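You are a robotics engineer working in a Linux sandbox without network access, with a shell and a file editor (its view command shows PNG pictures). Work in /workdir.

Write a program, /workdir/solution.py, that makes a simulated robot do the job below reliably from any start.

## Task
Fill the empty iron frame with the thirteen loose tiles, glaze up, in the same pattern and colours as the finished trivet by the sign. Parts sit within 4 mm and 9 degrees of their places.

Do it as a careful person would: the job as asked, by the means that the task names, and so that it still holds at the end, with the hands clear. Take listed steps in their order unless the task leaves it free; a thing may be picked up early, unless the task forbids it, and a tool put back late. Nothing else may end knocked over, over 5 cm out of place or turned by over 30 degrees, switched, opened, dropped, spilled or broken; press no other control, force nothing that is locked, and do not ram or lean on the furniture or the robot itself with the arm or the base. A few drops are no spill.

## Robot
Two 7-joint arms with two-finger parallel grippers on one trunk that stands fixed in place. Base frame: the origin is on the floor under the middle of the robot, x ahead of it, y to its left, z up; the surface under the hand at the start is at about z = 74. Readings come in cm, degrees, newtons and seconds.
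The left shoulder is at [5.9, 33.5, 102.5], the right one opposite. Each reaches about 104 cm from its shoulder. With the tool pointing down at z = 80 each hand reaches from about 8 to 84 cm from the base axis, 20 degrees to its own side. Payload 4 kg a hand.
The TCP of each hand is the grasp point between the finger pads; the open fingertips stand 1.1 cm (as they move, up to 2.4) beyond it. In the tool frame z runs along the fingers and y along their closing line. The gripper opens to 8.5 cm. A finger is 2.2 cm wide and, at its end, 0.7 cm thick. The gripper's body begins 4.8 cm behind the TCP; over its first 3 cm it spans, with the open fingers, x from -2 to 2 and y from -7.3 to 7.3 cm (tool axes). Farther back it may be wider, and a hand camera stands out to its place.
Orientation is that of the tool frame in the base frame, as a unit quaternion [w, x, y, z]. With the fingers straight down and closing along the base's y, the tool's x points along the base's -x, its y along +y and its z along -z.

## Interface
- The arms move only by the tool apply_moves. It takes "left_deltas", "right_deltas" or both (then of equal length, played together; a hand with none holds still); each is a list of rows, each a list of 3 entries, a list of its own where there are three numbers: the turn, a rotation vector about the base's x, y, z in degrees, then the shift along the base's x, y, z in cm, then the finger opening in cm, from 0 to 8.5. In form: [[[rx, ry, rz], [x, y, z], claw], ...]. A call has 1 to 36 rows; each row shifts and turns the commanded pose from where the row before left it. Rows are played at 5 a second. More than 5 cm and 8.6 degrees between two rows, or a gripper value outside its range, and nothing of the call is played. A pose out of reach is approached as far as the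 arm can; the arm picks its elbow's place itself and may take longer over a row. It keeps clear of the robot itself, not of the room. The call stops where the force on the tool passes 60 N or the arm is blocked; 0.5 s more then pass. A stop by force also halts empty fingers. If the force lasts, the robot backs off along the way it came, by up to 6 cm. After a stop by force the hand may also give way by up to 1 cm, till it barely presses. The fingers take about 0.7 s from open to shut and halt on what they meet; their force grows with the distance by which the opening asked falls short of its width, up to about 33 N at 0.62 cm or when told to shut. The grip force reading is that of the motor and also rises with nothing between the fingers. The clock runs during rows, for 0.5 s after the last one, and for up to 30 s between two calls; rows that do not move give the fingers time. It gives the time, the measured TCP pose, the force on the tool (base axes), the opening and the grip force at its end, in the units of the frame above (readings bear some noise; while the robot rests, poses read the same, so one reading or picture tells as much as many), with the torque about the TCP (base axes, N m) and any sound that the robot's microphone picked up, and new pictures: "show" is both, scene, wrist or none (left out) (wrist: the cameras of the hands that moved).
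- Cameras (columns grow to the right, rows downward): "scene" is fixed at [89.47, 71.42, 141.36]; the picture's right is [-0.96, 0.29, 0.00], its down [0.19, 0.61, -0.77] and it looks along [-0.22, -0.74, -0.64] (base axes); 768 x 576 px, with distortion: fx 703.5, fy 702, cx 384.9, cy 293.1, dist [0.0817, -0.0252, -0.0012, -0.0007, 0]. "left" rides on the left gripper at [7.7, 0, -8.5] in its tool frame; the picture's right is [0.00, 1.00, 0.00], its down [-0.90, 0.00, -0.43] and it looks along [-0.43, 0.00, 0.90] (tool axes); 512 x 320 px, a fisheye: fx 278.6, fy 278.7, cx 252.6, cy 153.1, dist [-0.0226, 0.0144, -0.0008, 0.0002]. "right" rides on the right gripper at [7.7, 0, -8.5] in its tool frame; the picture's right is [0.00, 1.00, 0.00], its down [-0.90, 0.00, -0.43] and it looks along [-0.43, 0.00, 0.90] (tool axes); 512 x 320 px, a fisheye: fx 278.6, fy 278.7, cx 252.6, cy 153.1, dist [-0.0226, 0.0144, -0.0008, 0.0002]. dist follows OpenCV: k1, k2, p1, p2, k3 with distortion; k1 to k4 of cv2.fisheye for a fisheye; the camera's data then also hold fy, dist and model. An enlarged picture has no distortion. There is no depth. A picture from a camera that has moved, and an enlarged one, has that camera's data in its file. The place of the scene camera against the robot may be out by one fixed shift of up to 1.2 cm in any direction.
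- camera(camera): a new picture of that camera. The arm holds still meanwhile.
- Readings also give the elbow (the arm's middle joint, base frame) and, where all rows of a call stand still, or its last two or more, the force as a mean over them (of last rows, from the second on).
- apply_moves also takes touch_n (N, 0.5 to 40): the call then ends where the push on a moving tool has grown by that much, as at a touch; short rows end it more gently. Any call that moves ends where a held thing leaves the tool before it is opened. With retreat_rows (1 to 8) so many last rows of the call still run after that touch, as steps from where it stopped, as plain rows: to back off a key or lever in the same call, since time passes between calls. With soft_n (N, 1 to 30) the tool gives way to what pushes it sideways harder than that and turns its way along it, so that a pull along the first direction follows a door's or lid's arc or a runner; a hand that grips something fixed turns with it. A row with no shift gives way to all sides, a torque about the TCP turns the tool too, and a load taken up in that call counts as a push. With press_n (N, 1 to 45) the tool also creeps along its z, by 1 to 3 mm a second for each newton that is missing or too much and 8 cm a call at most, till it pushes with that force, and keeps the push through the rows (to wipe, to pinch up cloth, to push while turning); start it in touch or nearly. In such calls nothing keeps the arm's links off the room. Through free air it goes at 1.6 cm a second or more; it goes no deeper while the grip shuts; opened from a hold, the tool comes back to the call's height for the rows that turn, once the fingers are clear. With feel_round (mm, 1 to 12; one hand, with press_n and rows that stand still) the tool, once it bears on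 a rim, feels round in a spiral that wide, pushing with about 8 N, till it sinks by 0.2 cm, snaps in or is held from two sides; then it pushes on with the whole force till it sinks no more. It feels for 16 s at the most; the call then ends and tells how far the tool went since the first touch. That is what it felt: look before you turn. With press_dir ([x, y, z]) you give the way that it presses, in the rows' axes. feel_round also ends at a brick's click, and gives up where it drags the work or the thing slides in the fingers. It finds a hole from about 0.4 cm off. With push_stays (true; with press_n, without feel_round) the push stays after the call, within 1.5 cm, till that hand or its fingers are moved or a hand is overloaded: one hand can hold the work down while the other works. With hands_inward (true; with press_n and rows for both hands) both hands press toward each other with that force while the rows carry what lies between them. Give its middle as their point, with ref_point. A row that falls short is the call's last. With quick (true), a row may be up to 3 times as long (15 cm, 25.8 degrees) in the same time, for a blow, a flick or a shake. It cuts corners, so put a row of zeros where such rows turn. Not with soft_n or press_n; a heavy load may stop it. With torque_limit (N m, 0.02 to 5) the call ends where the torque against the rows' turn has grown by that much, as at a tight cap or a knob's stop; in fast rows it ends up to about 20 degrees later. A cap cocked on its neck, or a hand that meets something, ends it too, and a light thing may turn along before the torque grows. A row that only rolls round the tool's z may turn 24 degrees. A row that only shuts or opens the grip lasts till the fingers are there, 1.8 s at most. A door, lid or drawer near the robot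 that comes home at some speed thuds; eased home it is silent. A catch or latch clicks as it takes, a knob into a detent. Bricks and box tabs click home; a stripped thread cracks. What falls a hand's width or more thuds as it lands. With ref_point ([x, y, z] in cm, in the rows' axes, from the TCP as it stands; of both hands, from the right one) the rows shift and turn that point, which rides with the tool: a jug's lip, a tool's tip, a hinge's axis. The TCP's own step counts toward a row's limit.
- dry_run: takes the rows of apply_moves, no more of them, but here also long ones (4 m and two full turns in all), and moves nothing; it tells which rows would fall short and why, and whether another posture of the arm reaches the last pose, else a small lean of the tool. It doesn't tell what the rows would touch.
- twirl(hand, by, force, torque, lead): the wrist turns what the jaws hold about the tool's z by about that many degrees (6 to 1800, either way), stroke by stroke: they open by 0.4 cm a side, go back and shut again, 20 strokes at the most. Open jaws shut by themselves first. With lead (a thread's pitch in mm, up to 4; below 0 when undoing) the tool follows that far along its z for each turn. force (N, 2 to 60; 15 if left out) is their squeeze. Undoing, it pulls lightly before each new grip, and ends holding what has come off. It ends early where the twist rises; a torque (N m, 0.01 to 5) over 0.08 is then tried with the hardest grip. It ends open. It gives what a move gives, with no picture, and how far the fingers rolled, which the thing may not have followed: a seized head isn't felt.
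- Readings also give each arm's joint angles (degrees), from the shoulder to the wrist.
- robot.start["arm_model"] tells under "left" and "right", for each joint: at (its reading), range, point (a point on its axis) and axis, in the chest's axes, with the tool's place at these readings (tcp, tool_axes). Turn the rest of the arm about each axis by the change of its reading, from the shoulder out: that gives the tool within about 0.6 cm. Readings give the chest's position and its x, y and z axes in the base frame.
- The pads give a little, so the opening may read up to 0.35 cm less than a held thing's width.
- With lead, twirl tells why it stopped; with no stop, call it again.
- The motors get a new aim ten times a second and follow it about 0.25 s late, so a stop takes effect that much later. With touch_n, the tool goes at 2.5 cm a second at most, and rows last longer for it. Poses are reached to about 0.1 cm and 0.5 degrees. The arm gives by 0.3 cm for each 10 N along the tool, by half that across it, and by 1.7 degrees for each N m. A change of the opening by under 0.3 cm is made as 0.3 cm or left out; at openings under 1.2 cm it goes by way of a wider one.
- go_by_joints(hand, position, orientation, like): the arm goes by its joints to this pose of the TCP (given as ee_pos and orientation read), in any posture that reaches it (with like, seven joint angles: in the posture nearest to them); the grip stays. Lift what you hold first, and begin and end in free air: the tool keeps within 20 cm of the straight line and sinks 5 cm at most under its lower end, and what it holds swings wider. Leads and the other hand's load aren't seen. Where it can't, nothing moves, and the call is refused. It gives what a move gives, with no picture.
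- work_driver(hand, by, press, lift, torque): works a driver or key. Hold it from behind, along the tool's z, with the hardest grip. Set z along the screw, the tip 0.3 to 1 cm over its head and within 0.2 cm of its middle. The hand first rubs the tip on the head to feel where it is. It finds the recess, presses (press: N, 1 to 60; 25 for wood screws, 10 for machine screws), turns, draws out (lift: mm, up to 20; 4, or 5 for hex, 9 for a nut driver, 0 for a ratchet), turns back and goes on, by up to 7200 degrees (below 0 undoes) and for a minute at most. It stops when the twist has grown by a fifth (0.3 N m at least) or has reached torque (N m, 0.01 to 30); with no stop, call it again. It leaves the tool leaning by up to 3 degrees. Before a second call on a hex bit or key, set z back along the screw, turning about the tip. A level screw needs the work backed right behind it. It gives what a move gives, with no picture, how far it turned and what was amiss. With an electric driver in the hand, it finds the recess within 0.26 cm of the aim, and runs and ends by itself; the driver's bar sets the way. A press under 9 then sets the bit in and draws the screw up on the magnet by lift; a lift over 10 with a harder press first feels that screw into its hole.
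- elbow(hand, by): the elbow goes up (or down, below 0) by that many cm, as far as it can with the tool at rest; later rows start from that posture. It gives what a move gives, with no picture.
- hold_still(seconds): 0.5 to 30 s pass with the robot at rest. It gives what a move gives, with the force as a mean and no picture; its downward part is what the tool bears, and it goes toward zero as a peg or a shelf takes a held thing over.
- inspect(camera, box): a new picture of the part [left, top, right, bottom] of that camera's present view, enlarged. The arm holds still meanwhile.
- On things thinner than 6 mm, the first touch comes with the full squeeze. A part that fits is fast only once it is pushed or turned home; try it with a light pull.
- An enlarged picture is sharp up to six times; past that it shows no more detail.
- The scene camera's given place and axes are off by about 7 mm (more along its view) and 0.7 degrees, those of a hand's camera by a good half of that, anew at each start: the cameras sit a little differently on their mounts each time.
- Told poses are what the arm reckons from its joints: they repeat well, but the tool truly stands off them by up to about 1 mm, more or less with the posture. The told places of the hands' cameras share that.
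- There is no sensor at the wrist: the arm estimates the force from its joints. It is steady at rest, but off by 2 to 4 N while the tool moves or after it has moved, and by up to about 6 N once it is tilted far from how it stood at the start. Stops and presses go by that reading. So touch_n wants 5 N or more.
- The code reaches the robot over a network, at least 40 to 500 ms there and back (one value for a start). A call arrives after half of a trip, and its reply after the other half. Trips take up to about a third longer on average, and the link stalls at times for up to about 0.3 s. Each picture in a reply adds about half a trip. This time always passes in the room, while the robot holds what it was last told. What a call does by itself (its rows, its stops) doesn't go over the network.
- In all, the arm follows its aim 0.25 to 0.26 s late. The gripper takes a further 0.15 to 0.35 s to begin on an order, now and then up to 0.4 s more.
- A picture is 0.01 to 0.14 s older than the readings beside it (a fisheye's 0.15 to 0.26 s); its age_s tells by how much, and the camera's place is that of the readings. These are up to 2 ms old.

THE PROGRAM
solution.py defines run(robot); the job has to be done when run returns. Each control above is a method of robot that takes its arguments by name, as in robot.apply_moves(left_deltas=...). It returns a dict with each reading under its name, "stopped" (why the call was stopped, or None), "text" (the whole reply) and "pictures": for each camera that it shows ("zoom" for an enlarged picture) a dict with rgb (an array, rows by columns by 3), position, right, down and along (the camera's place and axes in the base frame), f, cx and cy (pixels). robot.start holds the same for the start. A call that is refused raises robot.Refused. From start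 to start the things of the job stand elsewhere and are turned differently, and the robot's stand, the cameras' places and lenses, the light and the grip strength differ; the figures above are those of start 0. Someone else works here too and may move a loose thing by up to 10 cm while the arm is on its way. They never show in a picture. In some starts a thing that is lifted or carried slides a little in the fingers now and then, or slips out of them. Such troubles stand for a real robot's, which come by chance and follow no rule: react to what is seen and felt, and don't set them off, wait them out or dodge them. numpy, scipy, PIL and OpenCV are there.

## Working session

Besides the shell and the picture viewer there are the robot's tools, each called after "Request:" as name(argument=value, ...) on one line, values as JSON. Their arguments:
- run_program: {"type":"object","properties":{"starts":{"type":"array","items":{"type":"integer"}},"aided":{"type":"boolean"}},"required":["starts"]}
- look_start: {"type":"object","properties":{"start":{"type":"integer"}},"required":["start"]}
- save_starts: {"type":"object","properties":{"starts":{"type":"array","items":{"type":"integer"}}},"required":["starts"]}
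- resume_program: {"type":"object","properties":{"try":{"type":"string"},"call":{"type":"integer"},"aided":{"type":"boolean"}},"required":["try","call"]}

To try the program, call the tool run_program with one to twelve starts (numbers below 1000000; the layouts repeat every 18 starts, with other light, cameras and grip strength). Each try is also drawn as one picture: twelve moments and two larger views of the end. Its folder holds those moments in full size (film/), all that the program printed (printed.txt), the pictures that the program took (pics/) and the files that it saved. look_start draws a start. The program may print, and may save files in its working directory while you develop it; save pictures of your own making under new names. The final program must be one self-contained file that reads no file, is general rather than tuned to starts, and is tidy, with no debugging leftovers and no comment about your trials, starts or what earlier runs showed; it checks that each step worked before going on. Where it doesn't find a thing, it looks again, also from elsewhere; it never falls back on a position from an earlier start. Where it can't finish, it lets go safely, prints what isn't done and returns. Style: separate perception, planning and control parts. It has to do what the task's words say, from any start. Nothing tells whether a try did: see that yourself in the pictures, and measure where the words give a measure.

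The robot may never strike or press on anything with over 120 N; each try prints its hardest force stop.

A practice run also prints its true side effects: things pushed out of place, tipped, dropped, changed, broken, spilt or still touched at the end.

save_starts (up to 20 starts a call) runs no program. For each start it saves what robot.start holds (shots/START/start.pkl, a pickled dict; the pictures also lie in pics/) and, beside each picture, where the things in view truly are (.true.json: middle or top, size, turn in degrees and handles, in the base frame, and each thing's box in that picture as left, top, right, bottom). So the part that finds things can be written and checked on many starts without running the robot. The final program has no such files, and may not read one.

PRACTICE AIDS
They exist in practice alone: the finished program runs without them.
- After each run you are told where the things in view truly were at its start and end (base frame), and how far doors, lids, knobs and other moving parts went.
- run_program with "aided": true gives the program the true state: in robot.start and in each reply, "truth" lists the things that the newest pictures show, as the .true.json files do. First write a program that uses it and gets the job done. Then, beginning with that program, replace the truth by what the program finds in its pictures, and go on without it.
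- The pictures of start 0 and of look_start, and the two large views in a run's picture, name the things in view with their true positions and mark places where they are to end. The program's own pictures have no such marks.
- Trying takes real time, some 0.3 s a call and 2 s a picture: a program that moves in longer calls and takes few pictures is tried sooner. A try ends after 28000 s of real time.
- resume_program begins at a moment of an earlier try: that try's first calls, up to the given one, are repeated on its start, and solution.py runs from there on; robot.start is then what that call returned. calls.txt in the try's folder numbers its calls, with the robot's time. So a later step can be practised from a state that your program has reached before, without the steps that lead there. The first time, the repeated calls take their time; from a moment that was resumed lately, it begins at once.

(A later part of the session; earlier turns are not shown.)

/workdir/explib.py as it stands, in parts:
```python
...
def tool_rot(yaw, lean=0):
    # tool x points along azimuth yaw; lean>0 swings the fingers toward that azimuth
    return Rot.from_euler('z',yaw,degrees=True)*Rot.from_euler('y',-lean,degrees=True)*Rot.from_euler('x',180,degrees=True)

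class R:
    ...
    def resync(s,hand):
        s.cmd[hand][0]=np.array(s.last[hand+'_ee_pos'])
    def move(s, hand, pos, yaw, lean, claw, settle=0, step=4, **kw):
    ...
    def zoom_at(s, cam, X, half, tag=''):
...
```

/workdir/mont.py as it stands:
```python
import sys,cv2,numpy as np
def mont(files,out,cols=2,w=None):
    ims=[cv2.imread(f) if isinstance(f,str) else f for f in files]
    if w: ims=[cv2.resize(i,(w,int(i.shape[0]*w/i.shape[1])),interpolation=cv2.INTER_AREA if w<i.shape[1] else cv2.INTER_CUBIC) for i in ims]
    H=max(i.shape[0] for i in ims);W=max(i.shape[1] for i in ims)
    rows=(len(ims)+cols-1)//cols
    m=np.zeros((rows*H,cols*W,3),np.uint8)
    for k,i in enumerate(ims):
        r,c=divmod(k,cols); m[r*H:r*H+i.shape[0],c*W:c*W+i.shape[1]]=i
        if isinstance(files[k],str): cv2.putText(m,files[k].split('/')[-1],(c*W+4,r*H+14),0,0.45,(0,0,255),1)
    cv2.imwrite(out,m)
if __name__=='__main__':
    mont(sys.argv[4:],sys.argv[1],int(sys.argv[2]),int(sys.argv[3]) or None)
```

View /workdir/tmp/a.png

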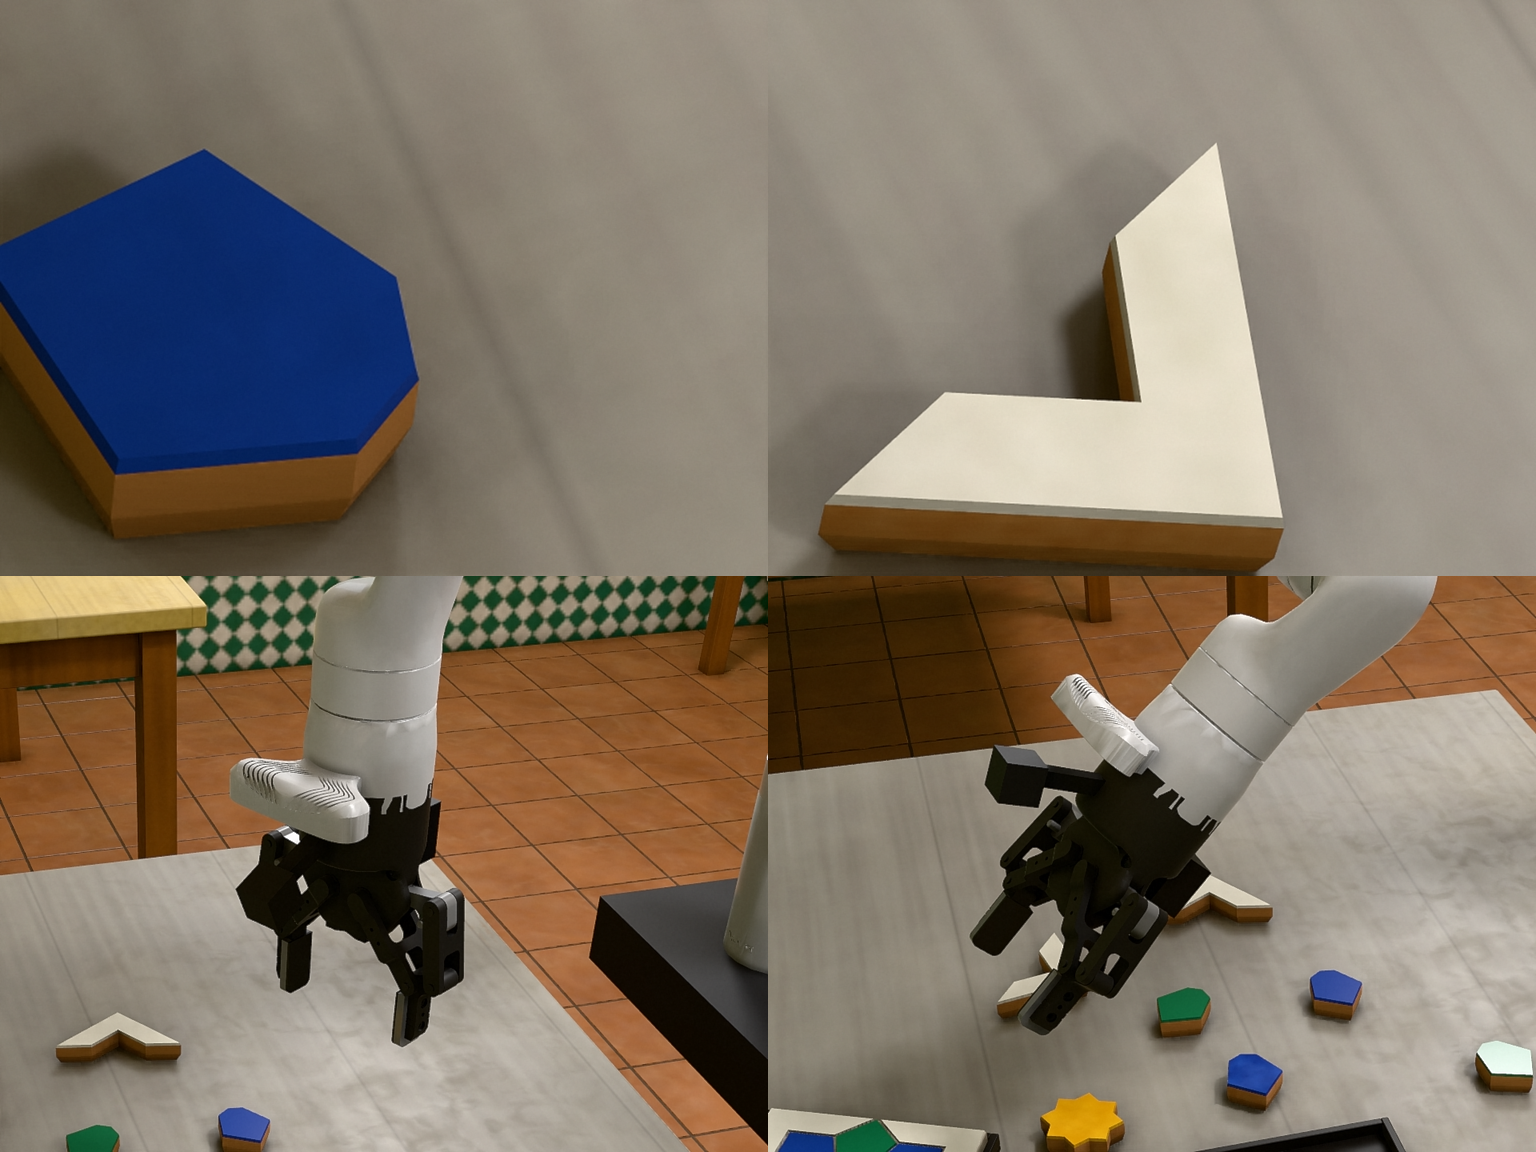

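View /workdir/tmp/b.png

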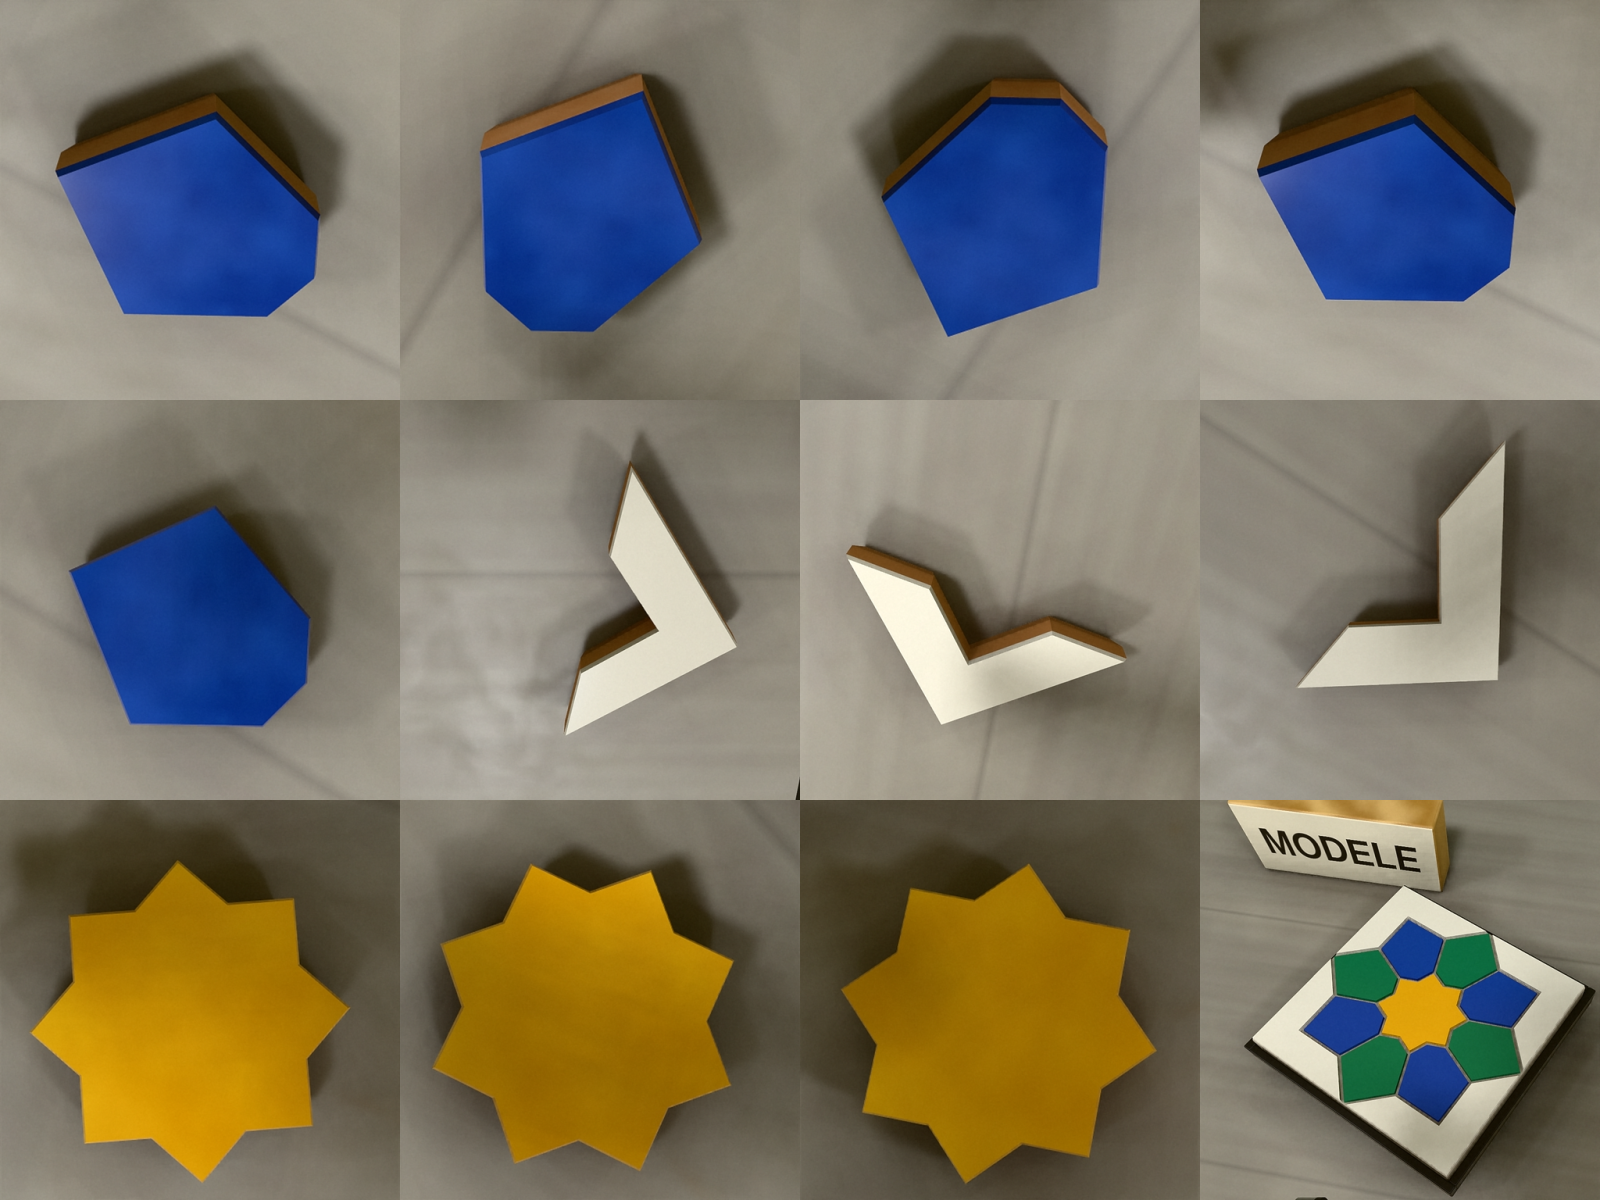

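```bash
cd /workdir; cat > geo.py <<'EOF'
import pickle,cv2,numpy as np
from scipy.spatial.transform import Rotation as Rot
from scipy.optimize import least_squares
from scipy.ndimage import map_coordinates, gaussian_filter1d
from mont import mont
np.set_printoptions(precision=3,suppress=True,linewidth=160)
S=pickle.load(open('runs/004_start0/shots.pkl','rb'))
def proj(s,X,he):
    R=np.array([s['right'],s['down'],s['along']]); 
    v=(X-s['position'])@R.T-he[:3]
    v=Rot.from_rotvec(he[3:6]).inv().apply(v)
    k=1+(he[6] if len(he)>6 else 0)
    return np.c_[s['cx']+s['f']*k*v[:,0]/v[:,2],s['cy']+s['f']*k*v[:,1]/v[:,2]]
def inset(P,d):
    e=np.roll(P,-1,0)-P; e/=np.linalg.norm(e,axis=1)[:,None]; n=np.c_[-e[:,1],e[:,0]]; m=np.roll(n,1,0)
    return P+d*(n+m)/(1+(n*m).sum(1))[:,None]
def shape(kind,g):
    if kind=='petal':
        xB,yB,xC,yC,L=g[:5]; return np.array([[-L/2,0],[xB,-yB],[xC,-yC],[L/2,0],[xC,yC],[xB,yB]])
    if kind=='corner':
        L,w,a=g[5:8]; h=L/2
        return np.array([[h,h],[-h,h],[h-a,h-w],[h-w,h-w],[h-w,h-a],[h,-h]])
    R,r=g[8:10]; a=np.radians(22.5*np.arange(16)); q=np.where(np.arange(16)%2,r,R)
    return np.c_[q*np.cos(a),q*np.sin(a)]
def place(P,pose,z):
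    c,s=np.cos(pose[2]),np.sin(pose[2])
    return np.c_[pose[0]+c*P[:,0]-s*P[:,1],pose[1]+s*P[:,0]+c*P[:,1],np.full(len(P),z)]
def edgepts(img,a,b,W):
    t=(b-a)/np.linalg.norm(b-a); n=np.array([-t[1],t[0]])
    out=[]
    for u in np.linspace(.15,.85,8):
        c=a+u*(b-a); k=np.arange(-W-3,W+3.01,.25)
        P=c[None,None]+k[:,None,None]*n+np.arange(-2,3)[None,:,None]*t
        pr=np.stack([map_coordinates(img[...,j],[P[...,1],P[...,0]],order=1).mean(1) for j in range(3)],1)
        g=np.linalg.norm(gaussian_filter1d(pr,3,axis=0,order=1),axis=1)*4; g[np.abs(k)>W]=0
        i=g.argmax()
        if g[i]>3 and abs(k[i])<W-.3: out.append(c+k[i]*n)
    return np.array(out).reshape(-1,2)
if __name__=='__main__':
    g=np.array([-1.95,.97,.45,1.97,4.7, 6.8,1.95,4.85, 2.5,1.91])
    poses={'petal':[67.4,-10,np.radians(97)],'corner':[65.3,-30.9,np.radians(-148)],'star':[79.1,-8.4,np.radians(47)]}
    ims=[]
    for i in (4,5,6,7,10,11,12,14,15,16,17,9):
        s=S[i]; im=s['rgb'][:,:,::-1].copy()
        uv=proj(s,place(shape(s['tag'],g),poses[s['tag']],75.6),np.zeros(6))
        cv2.polylines(im,[uv.round().astype(np.int32)],True,(0,0,255),1); ims.append(im)
    mont(ims,'tmp/b.png',4,300)
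EOF
python3 geo.py
```

```text
(no output)
```

View /workdir/tmp/b.png

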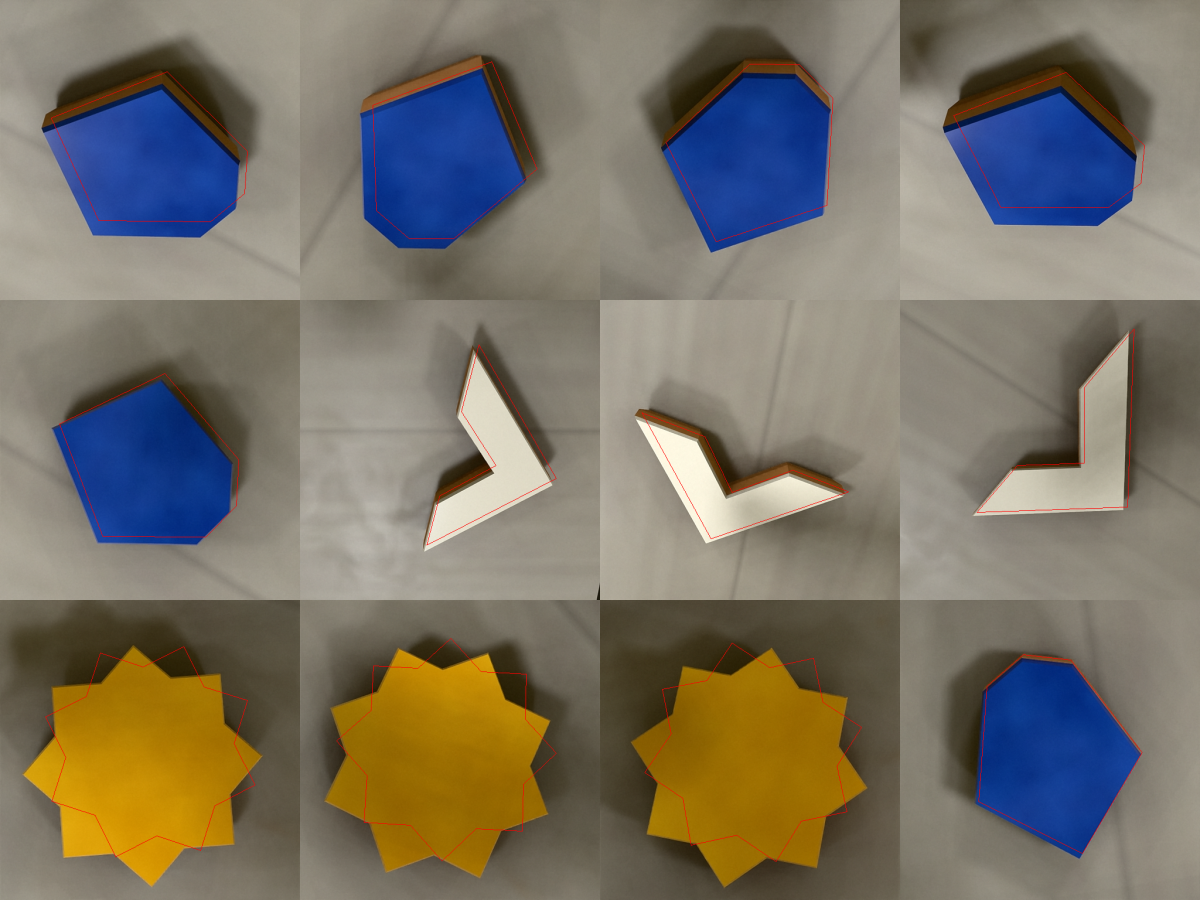

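```bash
cd /workdir; cat > geo2.py <<'EOF'
from geo import *
import geo
def shape2(kind,g):
    P=shape(kind,g)
    if kind=='star':
        c,s=np.cos(np.pi/8),np.sin(np.pi/8); P=P@np.array([[c,s],[-s,c]])
    return P
idx=list(range(4,18))
kinds=['petal','corner','star']
x=np.r_[[-1.95,.97,.45,1.97,4.7, 6.8,1.95,4.85, 2.7,2.07],[0.2,0.03],[67.4,-10,np.radians(97)],[65.3,-30.9,np.radians(-148)],[79.1,-8.4,np.radians(47)],np.zeros(7)]
def lines(x,s):
    k=kinds.index(s['tag']); pose=x[12+3*k:15+3*k]; P=shape2(s['tag'],x[:10])
    lo=proj(s,place(P,pose,75.6-x[10]),x[21:]); top=proj(s,place(inset(P,x[11]),pose,75.6),x[21:])
    W=place(P,pose,75.6); e=np.roll(W,-1,0)-W; n=np.c_[e[:,1],-e[:,0],0*e[:,0]]; n/=np.linalg.norm(n,axis=1)[:,None]
    v=s['position']-W; vis=(n*v).sum(1)/v[:,2]
    return top,lo,vis
def score(gx,gy,uv):
    t=np.roll(uv,-1,0)-uv; n=np.c_[-t[:,1],t[:,0]]/np.linalg.norm(t,axis=1)[:,None]
    pts=(uv[:,None]+np.linspace(.1,.9,8)[None,:,None]*t[:,None]).reshape(-1,2); n=np.repeat(n,8,0)
    return pts,n
shift={}
for i in idx:
    s=S[i]; im=cv2.GaussianBlur(s['rgb'].astype(np.float32),(0,0),1.5); gx=cv2.Sobel(im,-1,1,0)/8; gy=cv2.Sobel(im,-1,0,1)/8
    top,lo,vis=lines(x,s); pts,n=score(gx,gy,top); best=(0,)
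    for dx in range(-45,46):
        for dy in range(-45,46):
            q=np.clip((pts+[dx,dy]).round().astype(int),0,511)
            sc=np.minimum(np.linalg.norm(gx[q[:,1],q[:,0]]*n[:,:1]+gy[q[:,1],q[:,0]]*n[:,1:],axis=1),12).mean()
            if sc>best[0]: best=(sc,dx,dy)
    shift[i]=np.array(best[1:])
for it,W in enumerate((7,5,3,2.5,2,2)):
    obs=[]
    for i in idx:
        s=S[i]; im=s['rgb'].astype(np.float32); top,lo,vis=lines(x,s); sh=shift[i] if it==0 else 0
        for j in range(len(top)):
            k=(j+1)%len(top)
            if vis[j]<-0.3: obs.append((i,0,j,k,edgepts(im,top[j]+sh,top[k]+sh,W)))
            elif vis[j]>0.25 and it>0:
                obs.append((i,0,j,k,edgepts(im,top[j],top[k],W))); obs.append((i,1,j,k,edgepts(im,lo[j],lo[k],W)))
            elif it==0: obs.append((i,0,j,k,edgepts(im,top[j]+sh,top[k]+sh,W)))
    def res(y):
        L={i:lines(y,S[i]) for i in idx}; r=[]
        for i,w,j,k,p in obs:
            a,b=L[i][w][j],L[i][w][k]; t=(b-a)/np.linalg.norm(b-a); r.append((p-a)@[-t[1],t[0]])
        return np.r_[np.concatenate(r),(y[10:12]-x[10:12])*(1000 if it==0 else 0),y[27]*1e5]
    o=least_squares(res,x,loss='soft_l1',f_scale=0.5); x=o.x
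    print(it,'rms',np.sqrt(np.mean(o.fun**2)),np.median(abs(o.fun)),x[:12],x[21:24],np.degrees(x[24:27]),x[27])
print(x[12:21])
ims=[]
for i in (4,7,8,13,12,15):
    s=S[i]; im=s['rgb'][:,:,::-1].copy(); top,lo,vis=lines(x,s)
    for uv,c in((top,(0,0,255)),(lo,(0,255,0))):
        for p in uv: cv2.circle(im,tuple((p*16).round().astype(int)),16,c,-1,cv2.LINE_AA,4)
    ims.append(im)
mont(ims,'tmp/b.png',3)
np.save('tmp/x.npy',x)
EOF
python3 geo2.py
```

```text
0 rms 1.4301355455171647 0.7019594952996772 [-1.968  1.022  0.376  2.001  4.783  6.923  1.966  4.932  2.762  2.12   0.2    0.03 ] [ 0.294 -0.703  0.099] [-1.408 -0.443  0.286] 3.6324389861442675e-08
1 rms 1.1657889842645253 0.35398622386823475 [-1.905  1.005  0.371  1.946  4.637  6.681  1.858  4.79   2.735  2.22   0.31   0.003] [ 2.691 -0.054  0.472] [-0.605 -8.081 16.418] 9.749011076375677e-09
2 rms 0.6730934115822859 0.2872195313284466 [-1.917  1.013  0.372  1.96   4.672  6.757  1.871  4.853  2.66   2.14   0.31   0.009] [ 1.801 -0.351  0.309] [-0.808 -5.146 10.351] 7.326251474931173e-09
3 rms 0.650857505513118 0.23245301034591628 [-1.932  1.021  0.375  1.976  4.704  6.771  1.916  4.859  2.655  2.022  0.243  0.034] [3.321 0.201 0.613] [ -0.508 -10.24   20.783] -1.3997014919796195e-09
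4 rms 0.29867292798240275 0.14526364655051707 [-1.925  1.024  0.378  1.978  4.704  6.764  1.925  4.842  2.424  1.875  0.223  0.042] [4.076 0.638 0.845] [ -0.291 -13.039  26.727] -1.3009397500283404e-08
5 rms 0.2994237231403422 0.13957562417794078 [-1.922  1.022  0.376  1.973  4.695  6.747  1.921  4.828  2.721  1.879  0.22   0.043] [4.339 0.83  0.952] [ -0.194 -14.089  29.081] -7.878060319547532e-09
[ 67.32   -9.951   1.12   65.18  -30.718  -3.143  78.813  -8.147   1.14 ]
```

```bash
cd /workdir; python3 - <<'EOF'
s=open('geo2.py').read()
s=s.replace("np.zeros(7)]","np.zeros(7),np.zeros(6*len(idx))]")
s=s.replace("lo=proj(s,place(P,pose,75.6-x[10]),x[21:]); top=proj(s,place(inset(P,x[11]),pose,75.6),x[21:])","j=28+6*s['i']; he=x[21:28]+np.r_[x[j:j+6],0]; lo=proj(s,place(P,pose,75.6-x[10]),he); top=proj(s,place(inset(P,x[11]),pose,75.6),he)")
s=s.replace("kinds=[","for j,i in enumerate(idx): S[i]['i']=j\nkinds=[")
s=s.replace("y[27]*1e5]","y[27]*1e5]*3")
s=s.replace("        return np.r_[np.concatenate(r),","        r=np.concatenate(r); r=np.sign(r)*np.sqrt(0.25*np.log1p((r/.5)**2))\n        return np.r_[r,y[21:24]/.4/3,y[24:27]/.007/3,(y[28:].reshape(-1,6)/[.03,.03,.03,.001,.001,.001]).ravel()/3,")
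s=s.replace(",loss='soft_l1',f_scale=0.5",",x_scale='jac',max_nfev=15")
s=s.replace("(7,5,3,2.5,2,2)","(7,4,3,2,2)")
s=s.replace("print(x[12:21])","print(x[12:21]); v=x[28:].reshape(-1,6); print(np.c_[v[:,:3],np.degrees(v[:,3:])])")
open('geo2.py','w').write(s)
EOF
time python3 geo2.py
```

```text
0 rms 1.4978321147873335 0.7164438945456282 [-1.963  1.022  0.382  1.988  4.773  6.943  2.     4.995  2.757  2.114  0.2    0.03 ] [ 0.041 -0.084  0.079] [0.168 0.122 0.037] 6.422656387879138e-10
1 rms 0.750333437703292 0.17855039789085564 [   -1.926     1.029     0.374     1.981     4.708     6.816     1.941     4.877 -3381.519 55067.454     0.199     0.05 ] [ 0.218 -0.402  0.404] [-0.43  -0.164 -0.102] 3.3379236073609615e-10
2 rms 0.252058462179731 0.062331592713483694 [      -1.927        1.027        0.374        1.98         4.705        6.81         1.937        4.876 -1505403.719  -107746.981        0.204        0.048] [ 0.216 -0.411  0.397] [-0.459 -0.163 -0.102] -2.0614475073525586e-11
3 rms 0.23985195857760785 0.03438434606365104 [      -1.927        1.026        0.373        1.979        4.703        6.81         1.936        4.876  5442324.7   24161645.536        0.207        0.047] [ 0.219 -0.411  0.396] [-0.456 -0.17  -0.107] 1.2216363252497043e-10
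4 rms 0.24443512881240567 0.022986478005573376 [-1.926e+00  1.025e+00  3.731e-01  1.979e+00  4.703e+00  6.808e+00  1.935e+00  4.872e+00  1.497e+08  2.781e+08  2.077e-01  4.691e-02] [ 0.215 -0.409  0.398] [-0.451 -0.159 -0.101] 8.853567733100783e-11
[ 6.734e+01 -1.000e+01  1.685e+00  6.523e+01 -3.086e+01 -2.579e+00 -9.320e+07 -2.572e+08 -1.773e+08]
[[ 0.003 -0.021 -0.002  0.025  0.003  0.008]
 [ 0.012  0.001 -0.002 -0.004  0.015  0.005]
 [-0.003 -0.001  0.001  0.001 -0.002 -0.008]
 [-0.001  0.008  0.018  0.02  -0.     0.012]
 [-0.011 -0.012 -0.013 -0.026 -0.019 -0.018]
 [-0.    -0.    -0.    -0.     0.     0.   ]
 [ 0.     0.    -0.    -0.    -0.     0.   ]
 [ 0.002  0.003  0.001  0.005  0.002  0.026]
 [-0.     0.009 -0.001 -0.019 -0.003  0.046]
 [-0.     0.01   0.    -0.01   0.001 -0.074]
 [ 0.     0.     0.     0.     0.     0.   ]
 [ 0.     0.     0.     0.     0.     0.   ]
 [ 0.     0.     0.     0.     0.     0.   ]
 [ 0.     0.     0.     0.     0.     0.   ]]
real	0m55.903s
user	0m59.492s
sys	0m0.162s
```

View /workdir/tmp/b.png

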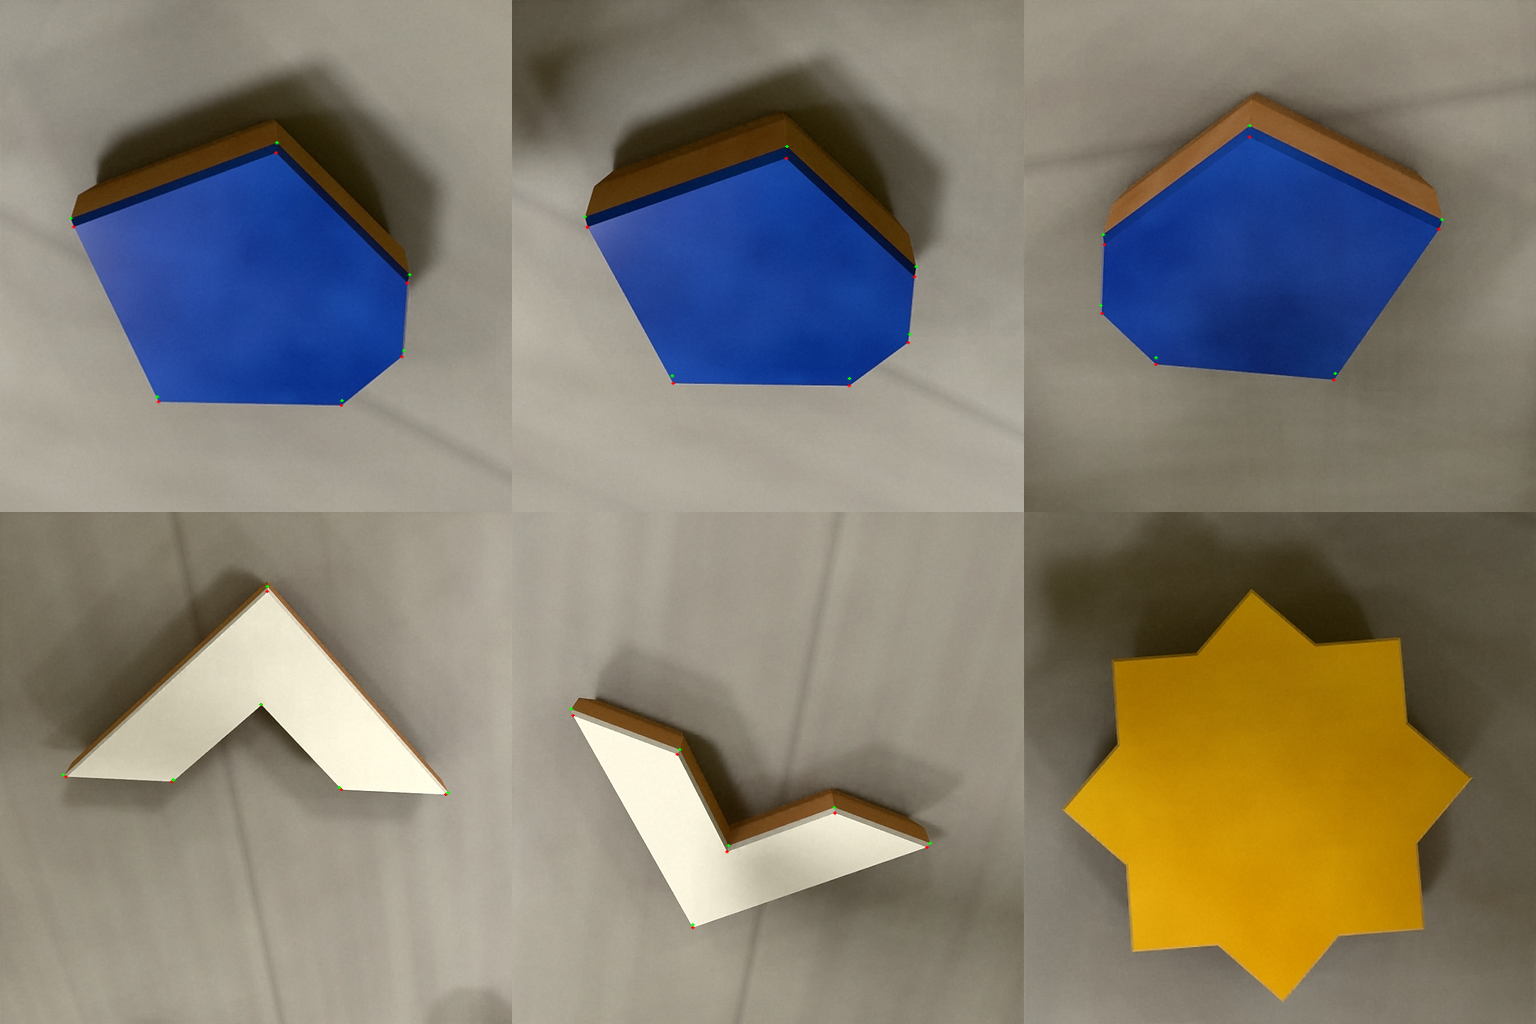

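```bash
cd /workdir; cat > geo3.py <<'EOF'
from geo import *
H=7.;d=.06;R=2.8;r=R*np.cos(np.pi/4)/np.cos(np.pi/8);q=H/np.sqrt(2)
PET=inset(np.array([[r,0],[R*np.cos(np.pi/8),-R*np.sin(np.pi/8)],[q,q-H],[H,0],[q,H-q],[R*np.cos(np.pi/8),R*np.sin(np.pi/8)]]),d)
print(PET); PET-= [(PET[0,0]+PET[3,0])/2,0]
s=S[0]
# hand-picked vertices in scene zoom: top C, top B,A,B ; lower band; straight end; foot
im=cv2.resize(s['rgb'][:,:,::-1],None,fx=2,fy=2,interpolation=cv2.INTER_CUBIC)[600:1152,100:900]
im=(255*(im/255.)**.6).astype(np.uint8)
cv2.imwrite('tmp/a.png',im)
EOF
python3 geo3.py
```

```text
[[ 2.208  0.   ]
 [ 2.633 -1.026]
 [ 4.936 -1.979]
 [ 6.915  0.   ]
 [ 4.936  1.979]
 [ 2.633  1.026]]
```

View /workdir/tmp/a.png

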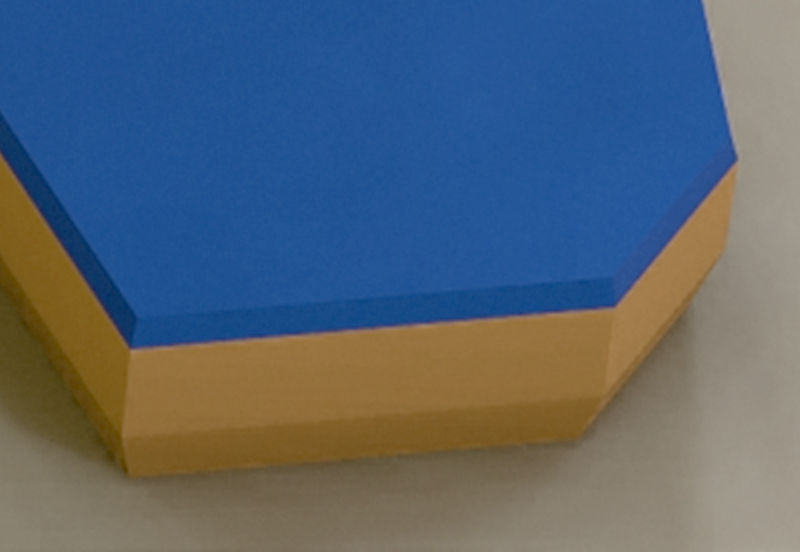

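```bash
cd /workdir; cat > e3.py <<'EOF'
def TIP(w): return np.interp(w,[0,2,3,4,5,6,8.5],[2.37,2.36,2.33,2.22,2.08,1.87,1.05])
def tcp_for(c,ztop,yaw,lean,w,D):
    Rm=tool_rot(yaw,lean); s=1.1-lean/50
    q=Rm.apply([-1.1+s,0,TIP(w)]); lo=Rm.apply([-1.1,0,TIP(w)])
    return np.array([c[0]-q[0],c[1]-q[1],ztop-D-lo[2]])
def wide(r,cam,box,tag):
    z=r.r.inspect(camera=cam,box=box); p=z['pictures']['zoom']; p['tag']=tag; p['cam']=cam; p['box']=box
    p['read']={k:v for k,v in z.items() if k!='pictures'}; p['prev']={k:v for k,v in r.last.items() if k!='pictures'}
    r.shots.append(p); pickle.dump(r.shots,open('shots.pkl','wb')); print('wide',tag,p['f'],p['cx'],p['cy'])
def rot2(v,a): a=np.radians(a); return np.array([np.cos(a)*v[0]-np.sin(a)*v[1],np.sin(a)*v[0]+np.cos(a)*v[1]])
def run(robot):
    r=R(robot); T=robot.start['truth']
    r.move('left',[49,18,100],0,25,8.5,settle=2); wide(r,'left',[76,0,430,200],'survey')
    r.move('right',[49,-18,100],0,25,8.5,settle=2); wide(r,'right',[76,0,430,200],'survey')
    r.move('right',[72,-15,100],0,25,8.5,settle=2); wide(r,'right',[76,0,430,200],'survey')
    r.move('left',[72,18,100],0,25,8.5,settle=2); wide(r,'left',[76,0,430,200],'survey')
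    r.move('right',[45,-35,100],0,0,8.5)
    F=[t for t in T if t['name'].startswith('empty')][0]; fc=np.array(F['centre'][:2]); fy=F['yaw']+90
    for lean in (0,10,20,30,40):
        p=tcp_for([55,48],74,0,lean,3.7,-1.0); r.move('left',p+[0,0,3],0,lean,3.7); r.move('left',p,0,lean,3.7,settle=2)
        r.move('left',p-[0,0,2],0,lean,3.7,step=0.1,touch_n=6)
        r.resync('left'); r.move('left',r.cmd['left'][0]+[0,0,3],0,lean,3.7)
    def truth_of(name,near):
        c=[t for t in r.shots[-1]['read']['truth'] if t['name'].startswith(name)]
        t=min(c,key=lambda t:np.hypot(*(np.array(t['centre'][:2])-near))); print('   truth',t['name'],t['centre'],t['yaw'],t['tilt'],t['foot_top_z'])
    jobs=[('corner',[58.9,34.1],(0.0,2.43),0,1.93,0,0.6),('blue',[66.9,19.5],(-0.35,-0.2),22.5,3.63,14,0.8),('green',[58.4,21.1],(-0.35,0.2),-22.5,3.63,0,0.55)]
    for name,near,g,head,w,lean,D in jobs:
        t=min([t for t in T if t['name'].startswith(name)],key=lambda t:np.hypot(*(np.array(t['centre'][:2])-near)))
        c=np.array(t['centre'][:2])+rot2(g,t['yaw']); yaw=t['yaw']+head
        p=tcp_for(c,75.6,yaw,lean,w,D)
        r.move('left',p+[0,0,5],yaw,lean,w+1.4); r.move('left',p+[0,0,2.5],yaw,lean,w+1.4,settle=2)
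        r.zoom_at('left',t['centre'],6,'pre')
        r.move('left',p,yaw,lean,w+1.4,step=0.5,touch_n=8,settle=2)
        r.move('left',p,yaw,lean,w-0.7,settle=2)
        r.move('left',p+[0,0,4.2],yaw,lean,w-0.7,step=1,settle=2)
        r.zoom_at('left',np.r_[t['centre'][:2],79.8],5.5 if name=='corner' else 3.3,'held'); truth_of(name,c)
        if name=='corner': sy=fy+90; sc=fc+rot2([3.54,3.54],sy)
        elif name=='blue': sy=fy+135; sc=fc+rot2([4.56,0],sy)
        else: sy=fy+90; sc=fc+rot2([4.56,0],sy)
        c=sc+rot2(g,sy); yaw=sy+head; 
        if yaw>100 and lean: 
            sy-=180; sc=fc+rot2([4.56,0],sy); c=sc+rot2(g,sy); yaw=sy+head
        print('slot',sc,sy)
        p=tcp_for(c,77,yaw,lean,w,D)
        r.move('left',p+[0,0,2.8],yaw,lean,w-.7,step=3)
        for i in range(3): r.move('left',p+[0,0,2.8],yaw,lean,w-.7)
        r.zoom_at('left',np.r_[sc,79.8],5.5 if name=='corner' else 3.3,'held'); truth_of(name,c)
        r.zoom_at('left',np.r_[fc,76.3],9,'frame')
        r.move('left',p+[0,0,2.0],yaw,lean,w-.7,step=.4,settle=1)
        r.move('left',p+[0,0,1.5],yaw,lean,w-.7,step=.25,settle=1)
        r.move('left',p+[0,0,0.03 if name=='corner' else D+.1],yaw,lean,w-.7,step=.25,touch_n=8,settle=1)
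        p=r.cmd['left'][0]
        r.move('left',p,yaw,lean,w+.7,settle=1)
        r.move('left',p+[0,0,4],yaw,lean,w+.7,step=1,settle=2)
        r.zoom_at('left',np.r_[sc,77],5.5 if name=='corner' else 3.3,'placed'); truth_of(name,c)
        r.zoom_at('left',np.r_[fc,76.3],9,'frame')
    p=r.cmd['left'][0].copy()
    for d in ([.03,0,0],[.03,0,0],[.05,0,0],[0,.03,0],[0,.03,0],[0,.05,0],[0,-.05,0],[-.05,0,0],[-.1,-.1,0]):
        p=p+d; r.move('left',p,yaw,lean,w+.7,settle=1)
EOF
cat explib.py e3.py > solution.py
```

```text
(no output)
```

Request:
run_program(starts=[0], aided=true)

```text
start 0: the program ran to its end; ended at 134 s after 98 calls; force stops 0; side effects: none; picture: runs/005_start0/film.png
truly, at the start (base frame, cm): empty iron frame middle [68.0, 5.0, 75.1], turned -90.0 degrees; star tile middle [79.1, -8.4, 74.8], turned 47.0 degrees; green petal tile middle [58.4, 21.1, 74.8], turned 13.0 degrees; green petal tile middle [70.1, -18.9, 74.8], turned 39.0 degrees; green petal tile middle [81.1, 24.0, 74.8], turned -173.0 degrees; green petal tile middle [50.4, -6.9, 74.8], turned 116.0 degrees; blue petal tile middle [67.4, -10.0, 74.8], turned 97.0 degrees; blue petal tile middle [69.4, 31.8, 74.8], turned -33.0 degrees; blue petal tile middle [59.1, -18.1, 74.8], turned 103.0 degrees; blue petal tile middle [66.9, 19.5, 74.8], turned 57.0 degrees; corner tile middle [58.9, 34.1, 74.8], turned 71.0 degrees; corner tile middle [65.3, -30.9, 74.8], turned -148.0 degrees; corner tile middle [84.7, 14.8, 74.8], turned 20.0 degrees; corner tile middle [79.9, -26.5, 74.8], turned 101.0 degrees
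truly, at the end (base frame, cm): empty iron frame middle [68.0, 5.0, 75.1], turned -90.0 degrees; star tile middle [79.1, -8.4, 74.8], turned 47.0 degrees; green petal tile middle [68.0, 9.3, 76.2], turned 92.0 degrees; green petal tile middle [70.1, -18.9, 74.8], turned 39.0 degrees; green petal tile middle [81.1, 24.0, 74.8], turned -173.0 degrees; green petal tile middle [50.4, -6.9, 74.8], turned 116.0 degrees; blue petal tile middle [67.4, -10.0, 74.8], turned 97.0 degrees; blue petal tile middle [69.4, 31.8, 74.8], turned -33.0 degrees; blue petal tile middle [59.1, -18.1, 74.8], turned 103.0 degrees; blue petal tile middle [71.4, 1.8, 76.2], turned -49.0 degrees; corner tile middle [64.4, 8.4, 76.2], turned 90.0 degrees; corner tile middle [65.3, -30.9, 74.8], turned -148.0 degrees; corner tile middle [84.7, 14.8, 74.8], turned 20.0 degrees; corner tile middle [79.9, -26.5, 74.8], turned 101.0 degrees; finished trivet middle [94.5, -3.7, 75.5], turned -115.0 degrees; model sign middle [108.0, 5.0, 76.5], turned -90.0 degrees
2.1 F [2.7, 1.1, -0.3] J [36.2, 65.2, 43.8, 50.9, -40.2, 75.7, -70.0] None
move left t 119.7 cmd [67.8   9.21 80.21] err [ 0.04 -0.13  0.05] [ 0.13 -0.19 -0.09] w 3.64 31.7 F [2.3, 0.9, 0.4] J [36.2, 65.5, 43.7, 51.1, -40.3, 75.2, -69.9] None
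move left t 121.3 cmd [67.8   9.21 79.36] err [ 0.01 -0.1  -0.  ] [ 0.13 -0.19 -0.09] w 3.64 32.1 F [2.3, 0.4, 0.4] J [36.2, 66.0, 43.4, 51.6, -40.5, 74.2, -69.7] None
move left t 122.6 cmd [67.8   9.21 79.36] err [ 0.02 -0.1   0.04] [ 0.13 -0.19 -0.09] w 4.33 0.1 F [2.3, 0.4, 0.8] J [36.2, 66.0, 43.4, 51.6, -40.5, 74.2, -69.7] None
move left t 124.4 cmd [67.8   9.21 83.36] err [ 0.01 -0.09  0.04] [ 0.13 -0.19 -0.18] w 4.33 0.0 F [2.4, -0.9, -0.1] J [36.4, 63.7, 45.4, 49.5, -40.4, 78.8, -70.3] None
zoom placed [196, 99, 307, 210] 4.48 times; it has an f, cx and cy of its own 1248.5
   truth green petal tile [68.0, 9.3, 76.2] 92.0 0 [75.4, 77.0]
zoom frame [148, 76, 406, 320] 1.55 times; it has an f, cx and cy of its own 432.0
move left t 125.9 cmd [67.83  9.21 83.36] err [-0.02 -0.09  0.04] [ 0.13 -0.19 -0.09] w 4.33 0.0 F [2.5, -0.8, -0.1] J [36.4, 63.7, 45.4, 49.5, -40.4, 78.8, -70.3] None
move left t 126.9 cmd [67.86  9.21 83.36] err [ 0.05 -0.13  0.03] [ 0.13 -0.19 -0.09] w 4.33 0.1 F [2.0, -0.5, -0.9] J [36.2, 63.8, 45.4, 49.1, -40.4, 79.0, -70.4] None
move left t 128.0 cmd [67.91  9.21 83.36] err [ 0.   -0.13  0.04] [ 0.13 -0.19 -0.09] w 4.33 0.0 F [2.1, -0.5, -0.8] J [36.2, 63.8, 45.4, 49.1, -40.4, 79.0, -70.4] None
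move left t 129.0 cmd [67.91  9.24 83.36] err [ 0.   -0.16  0.04] [ 0.13 -0.19 -0.09] w 4.33 0.1 F [2.1, -0.6, -0.8] J [36.2, 63.8, 45.4, 49.1, -40.4, 79.0, -70.4] None
move left t 130.0 cmd [67.91  9.27 83.36] err [ 0.02 -0.07  0.03] [ 0.13 -0.19 -0.09] w 4.33 0.1 F [1.8, -0.7, -0.6] J [36.1, 63.8, 45.3, 49.1, -40.4, 78.9, -70.3] None
move left t 131.1 cmd [67.91  9.32 83.36] err [ 0.02 -0.13  0.03] [ 0.13 -0.19 -0.09] w 4.33 0.0 F [1.7, -0.7, -0.5] J [36.1, 63.8, 45.3, 49.1, -40.4, 78.9, -70.3] None
move left t 132.1 cmd [67.91  9.27 83.36] err [ 0.02 -0.08  0.03] [ 0.13 -0.19 -0.09] w 4.33 0.0 F [1.8, -0.7, -0.5] J [36.1, 63.8, 45.3, 49.1, -40.4, 78.9, -70.3] None
move left t 133.1 cmd [67.86  9.27 83.36] err [ 0.07 -0.08  0.03] [ 0.13 -0.19 -0.09] w 4.33 0.1 F [1.7, -0.7, -0.5] J [36.1, 63.8, 45.3, 49.1, -40.4, 78.9, -70.3] None
move left t 134.2 cmd [67.76  9.17 83.36] err [ 0.03 -0.08  0.05] [ 0.13 -0.19 -0.09] w 4.33 0.1 F [2.0, -0.2, -0.4] J [36.3, 63.6, 45.3, 49.5, -40.3, 78.8, -70.3] None
```

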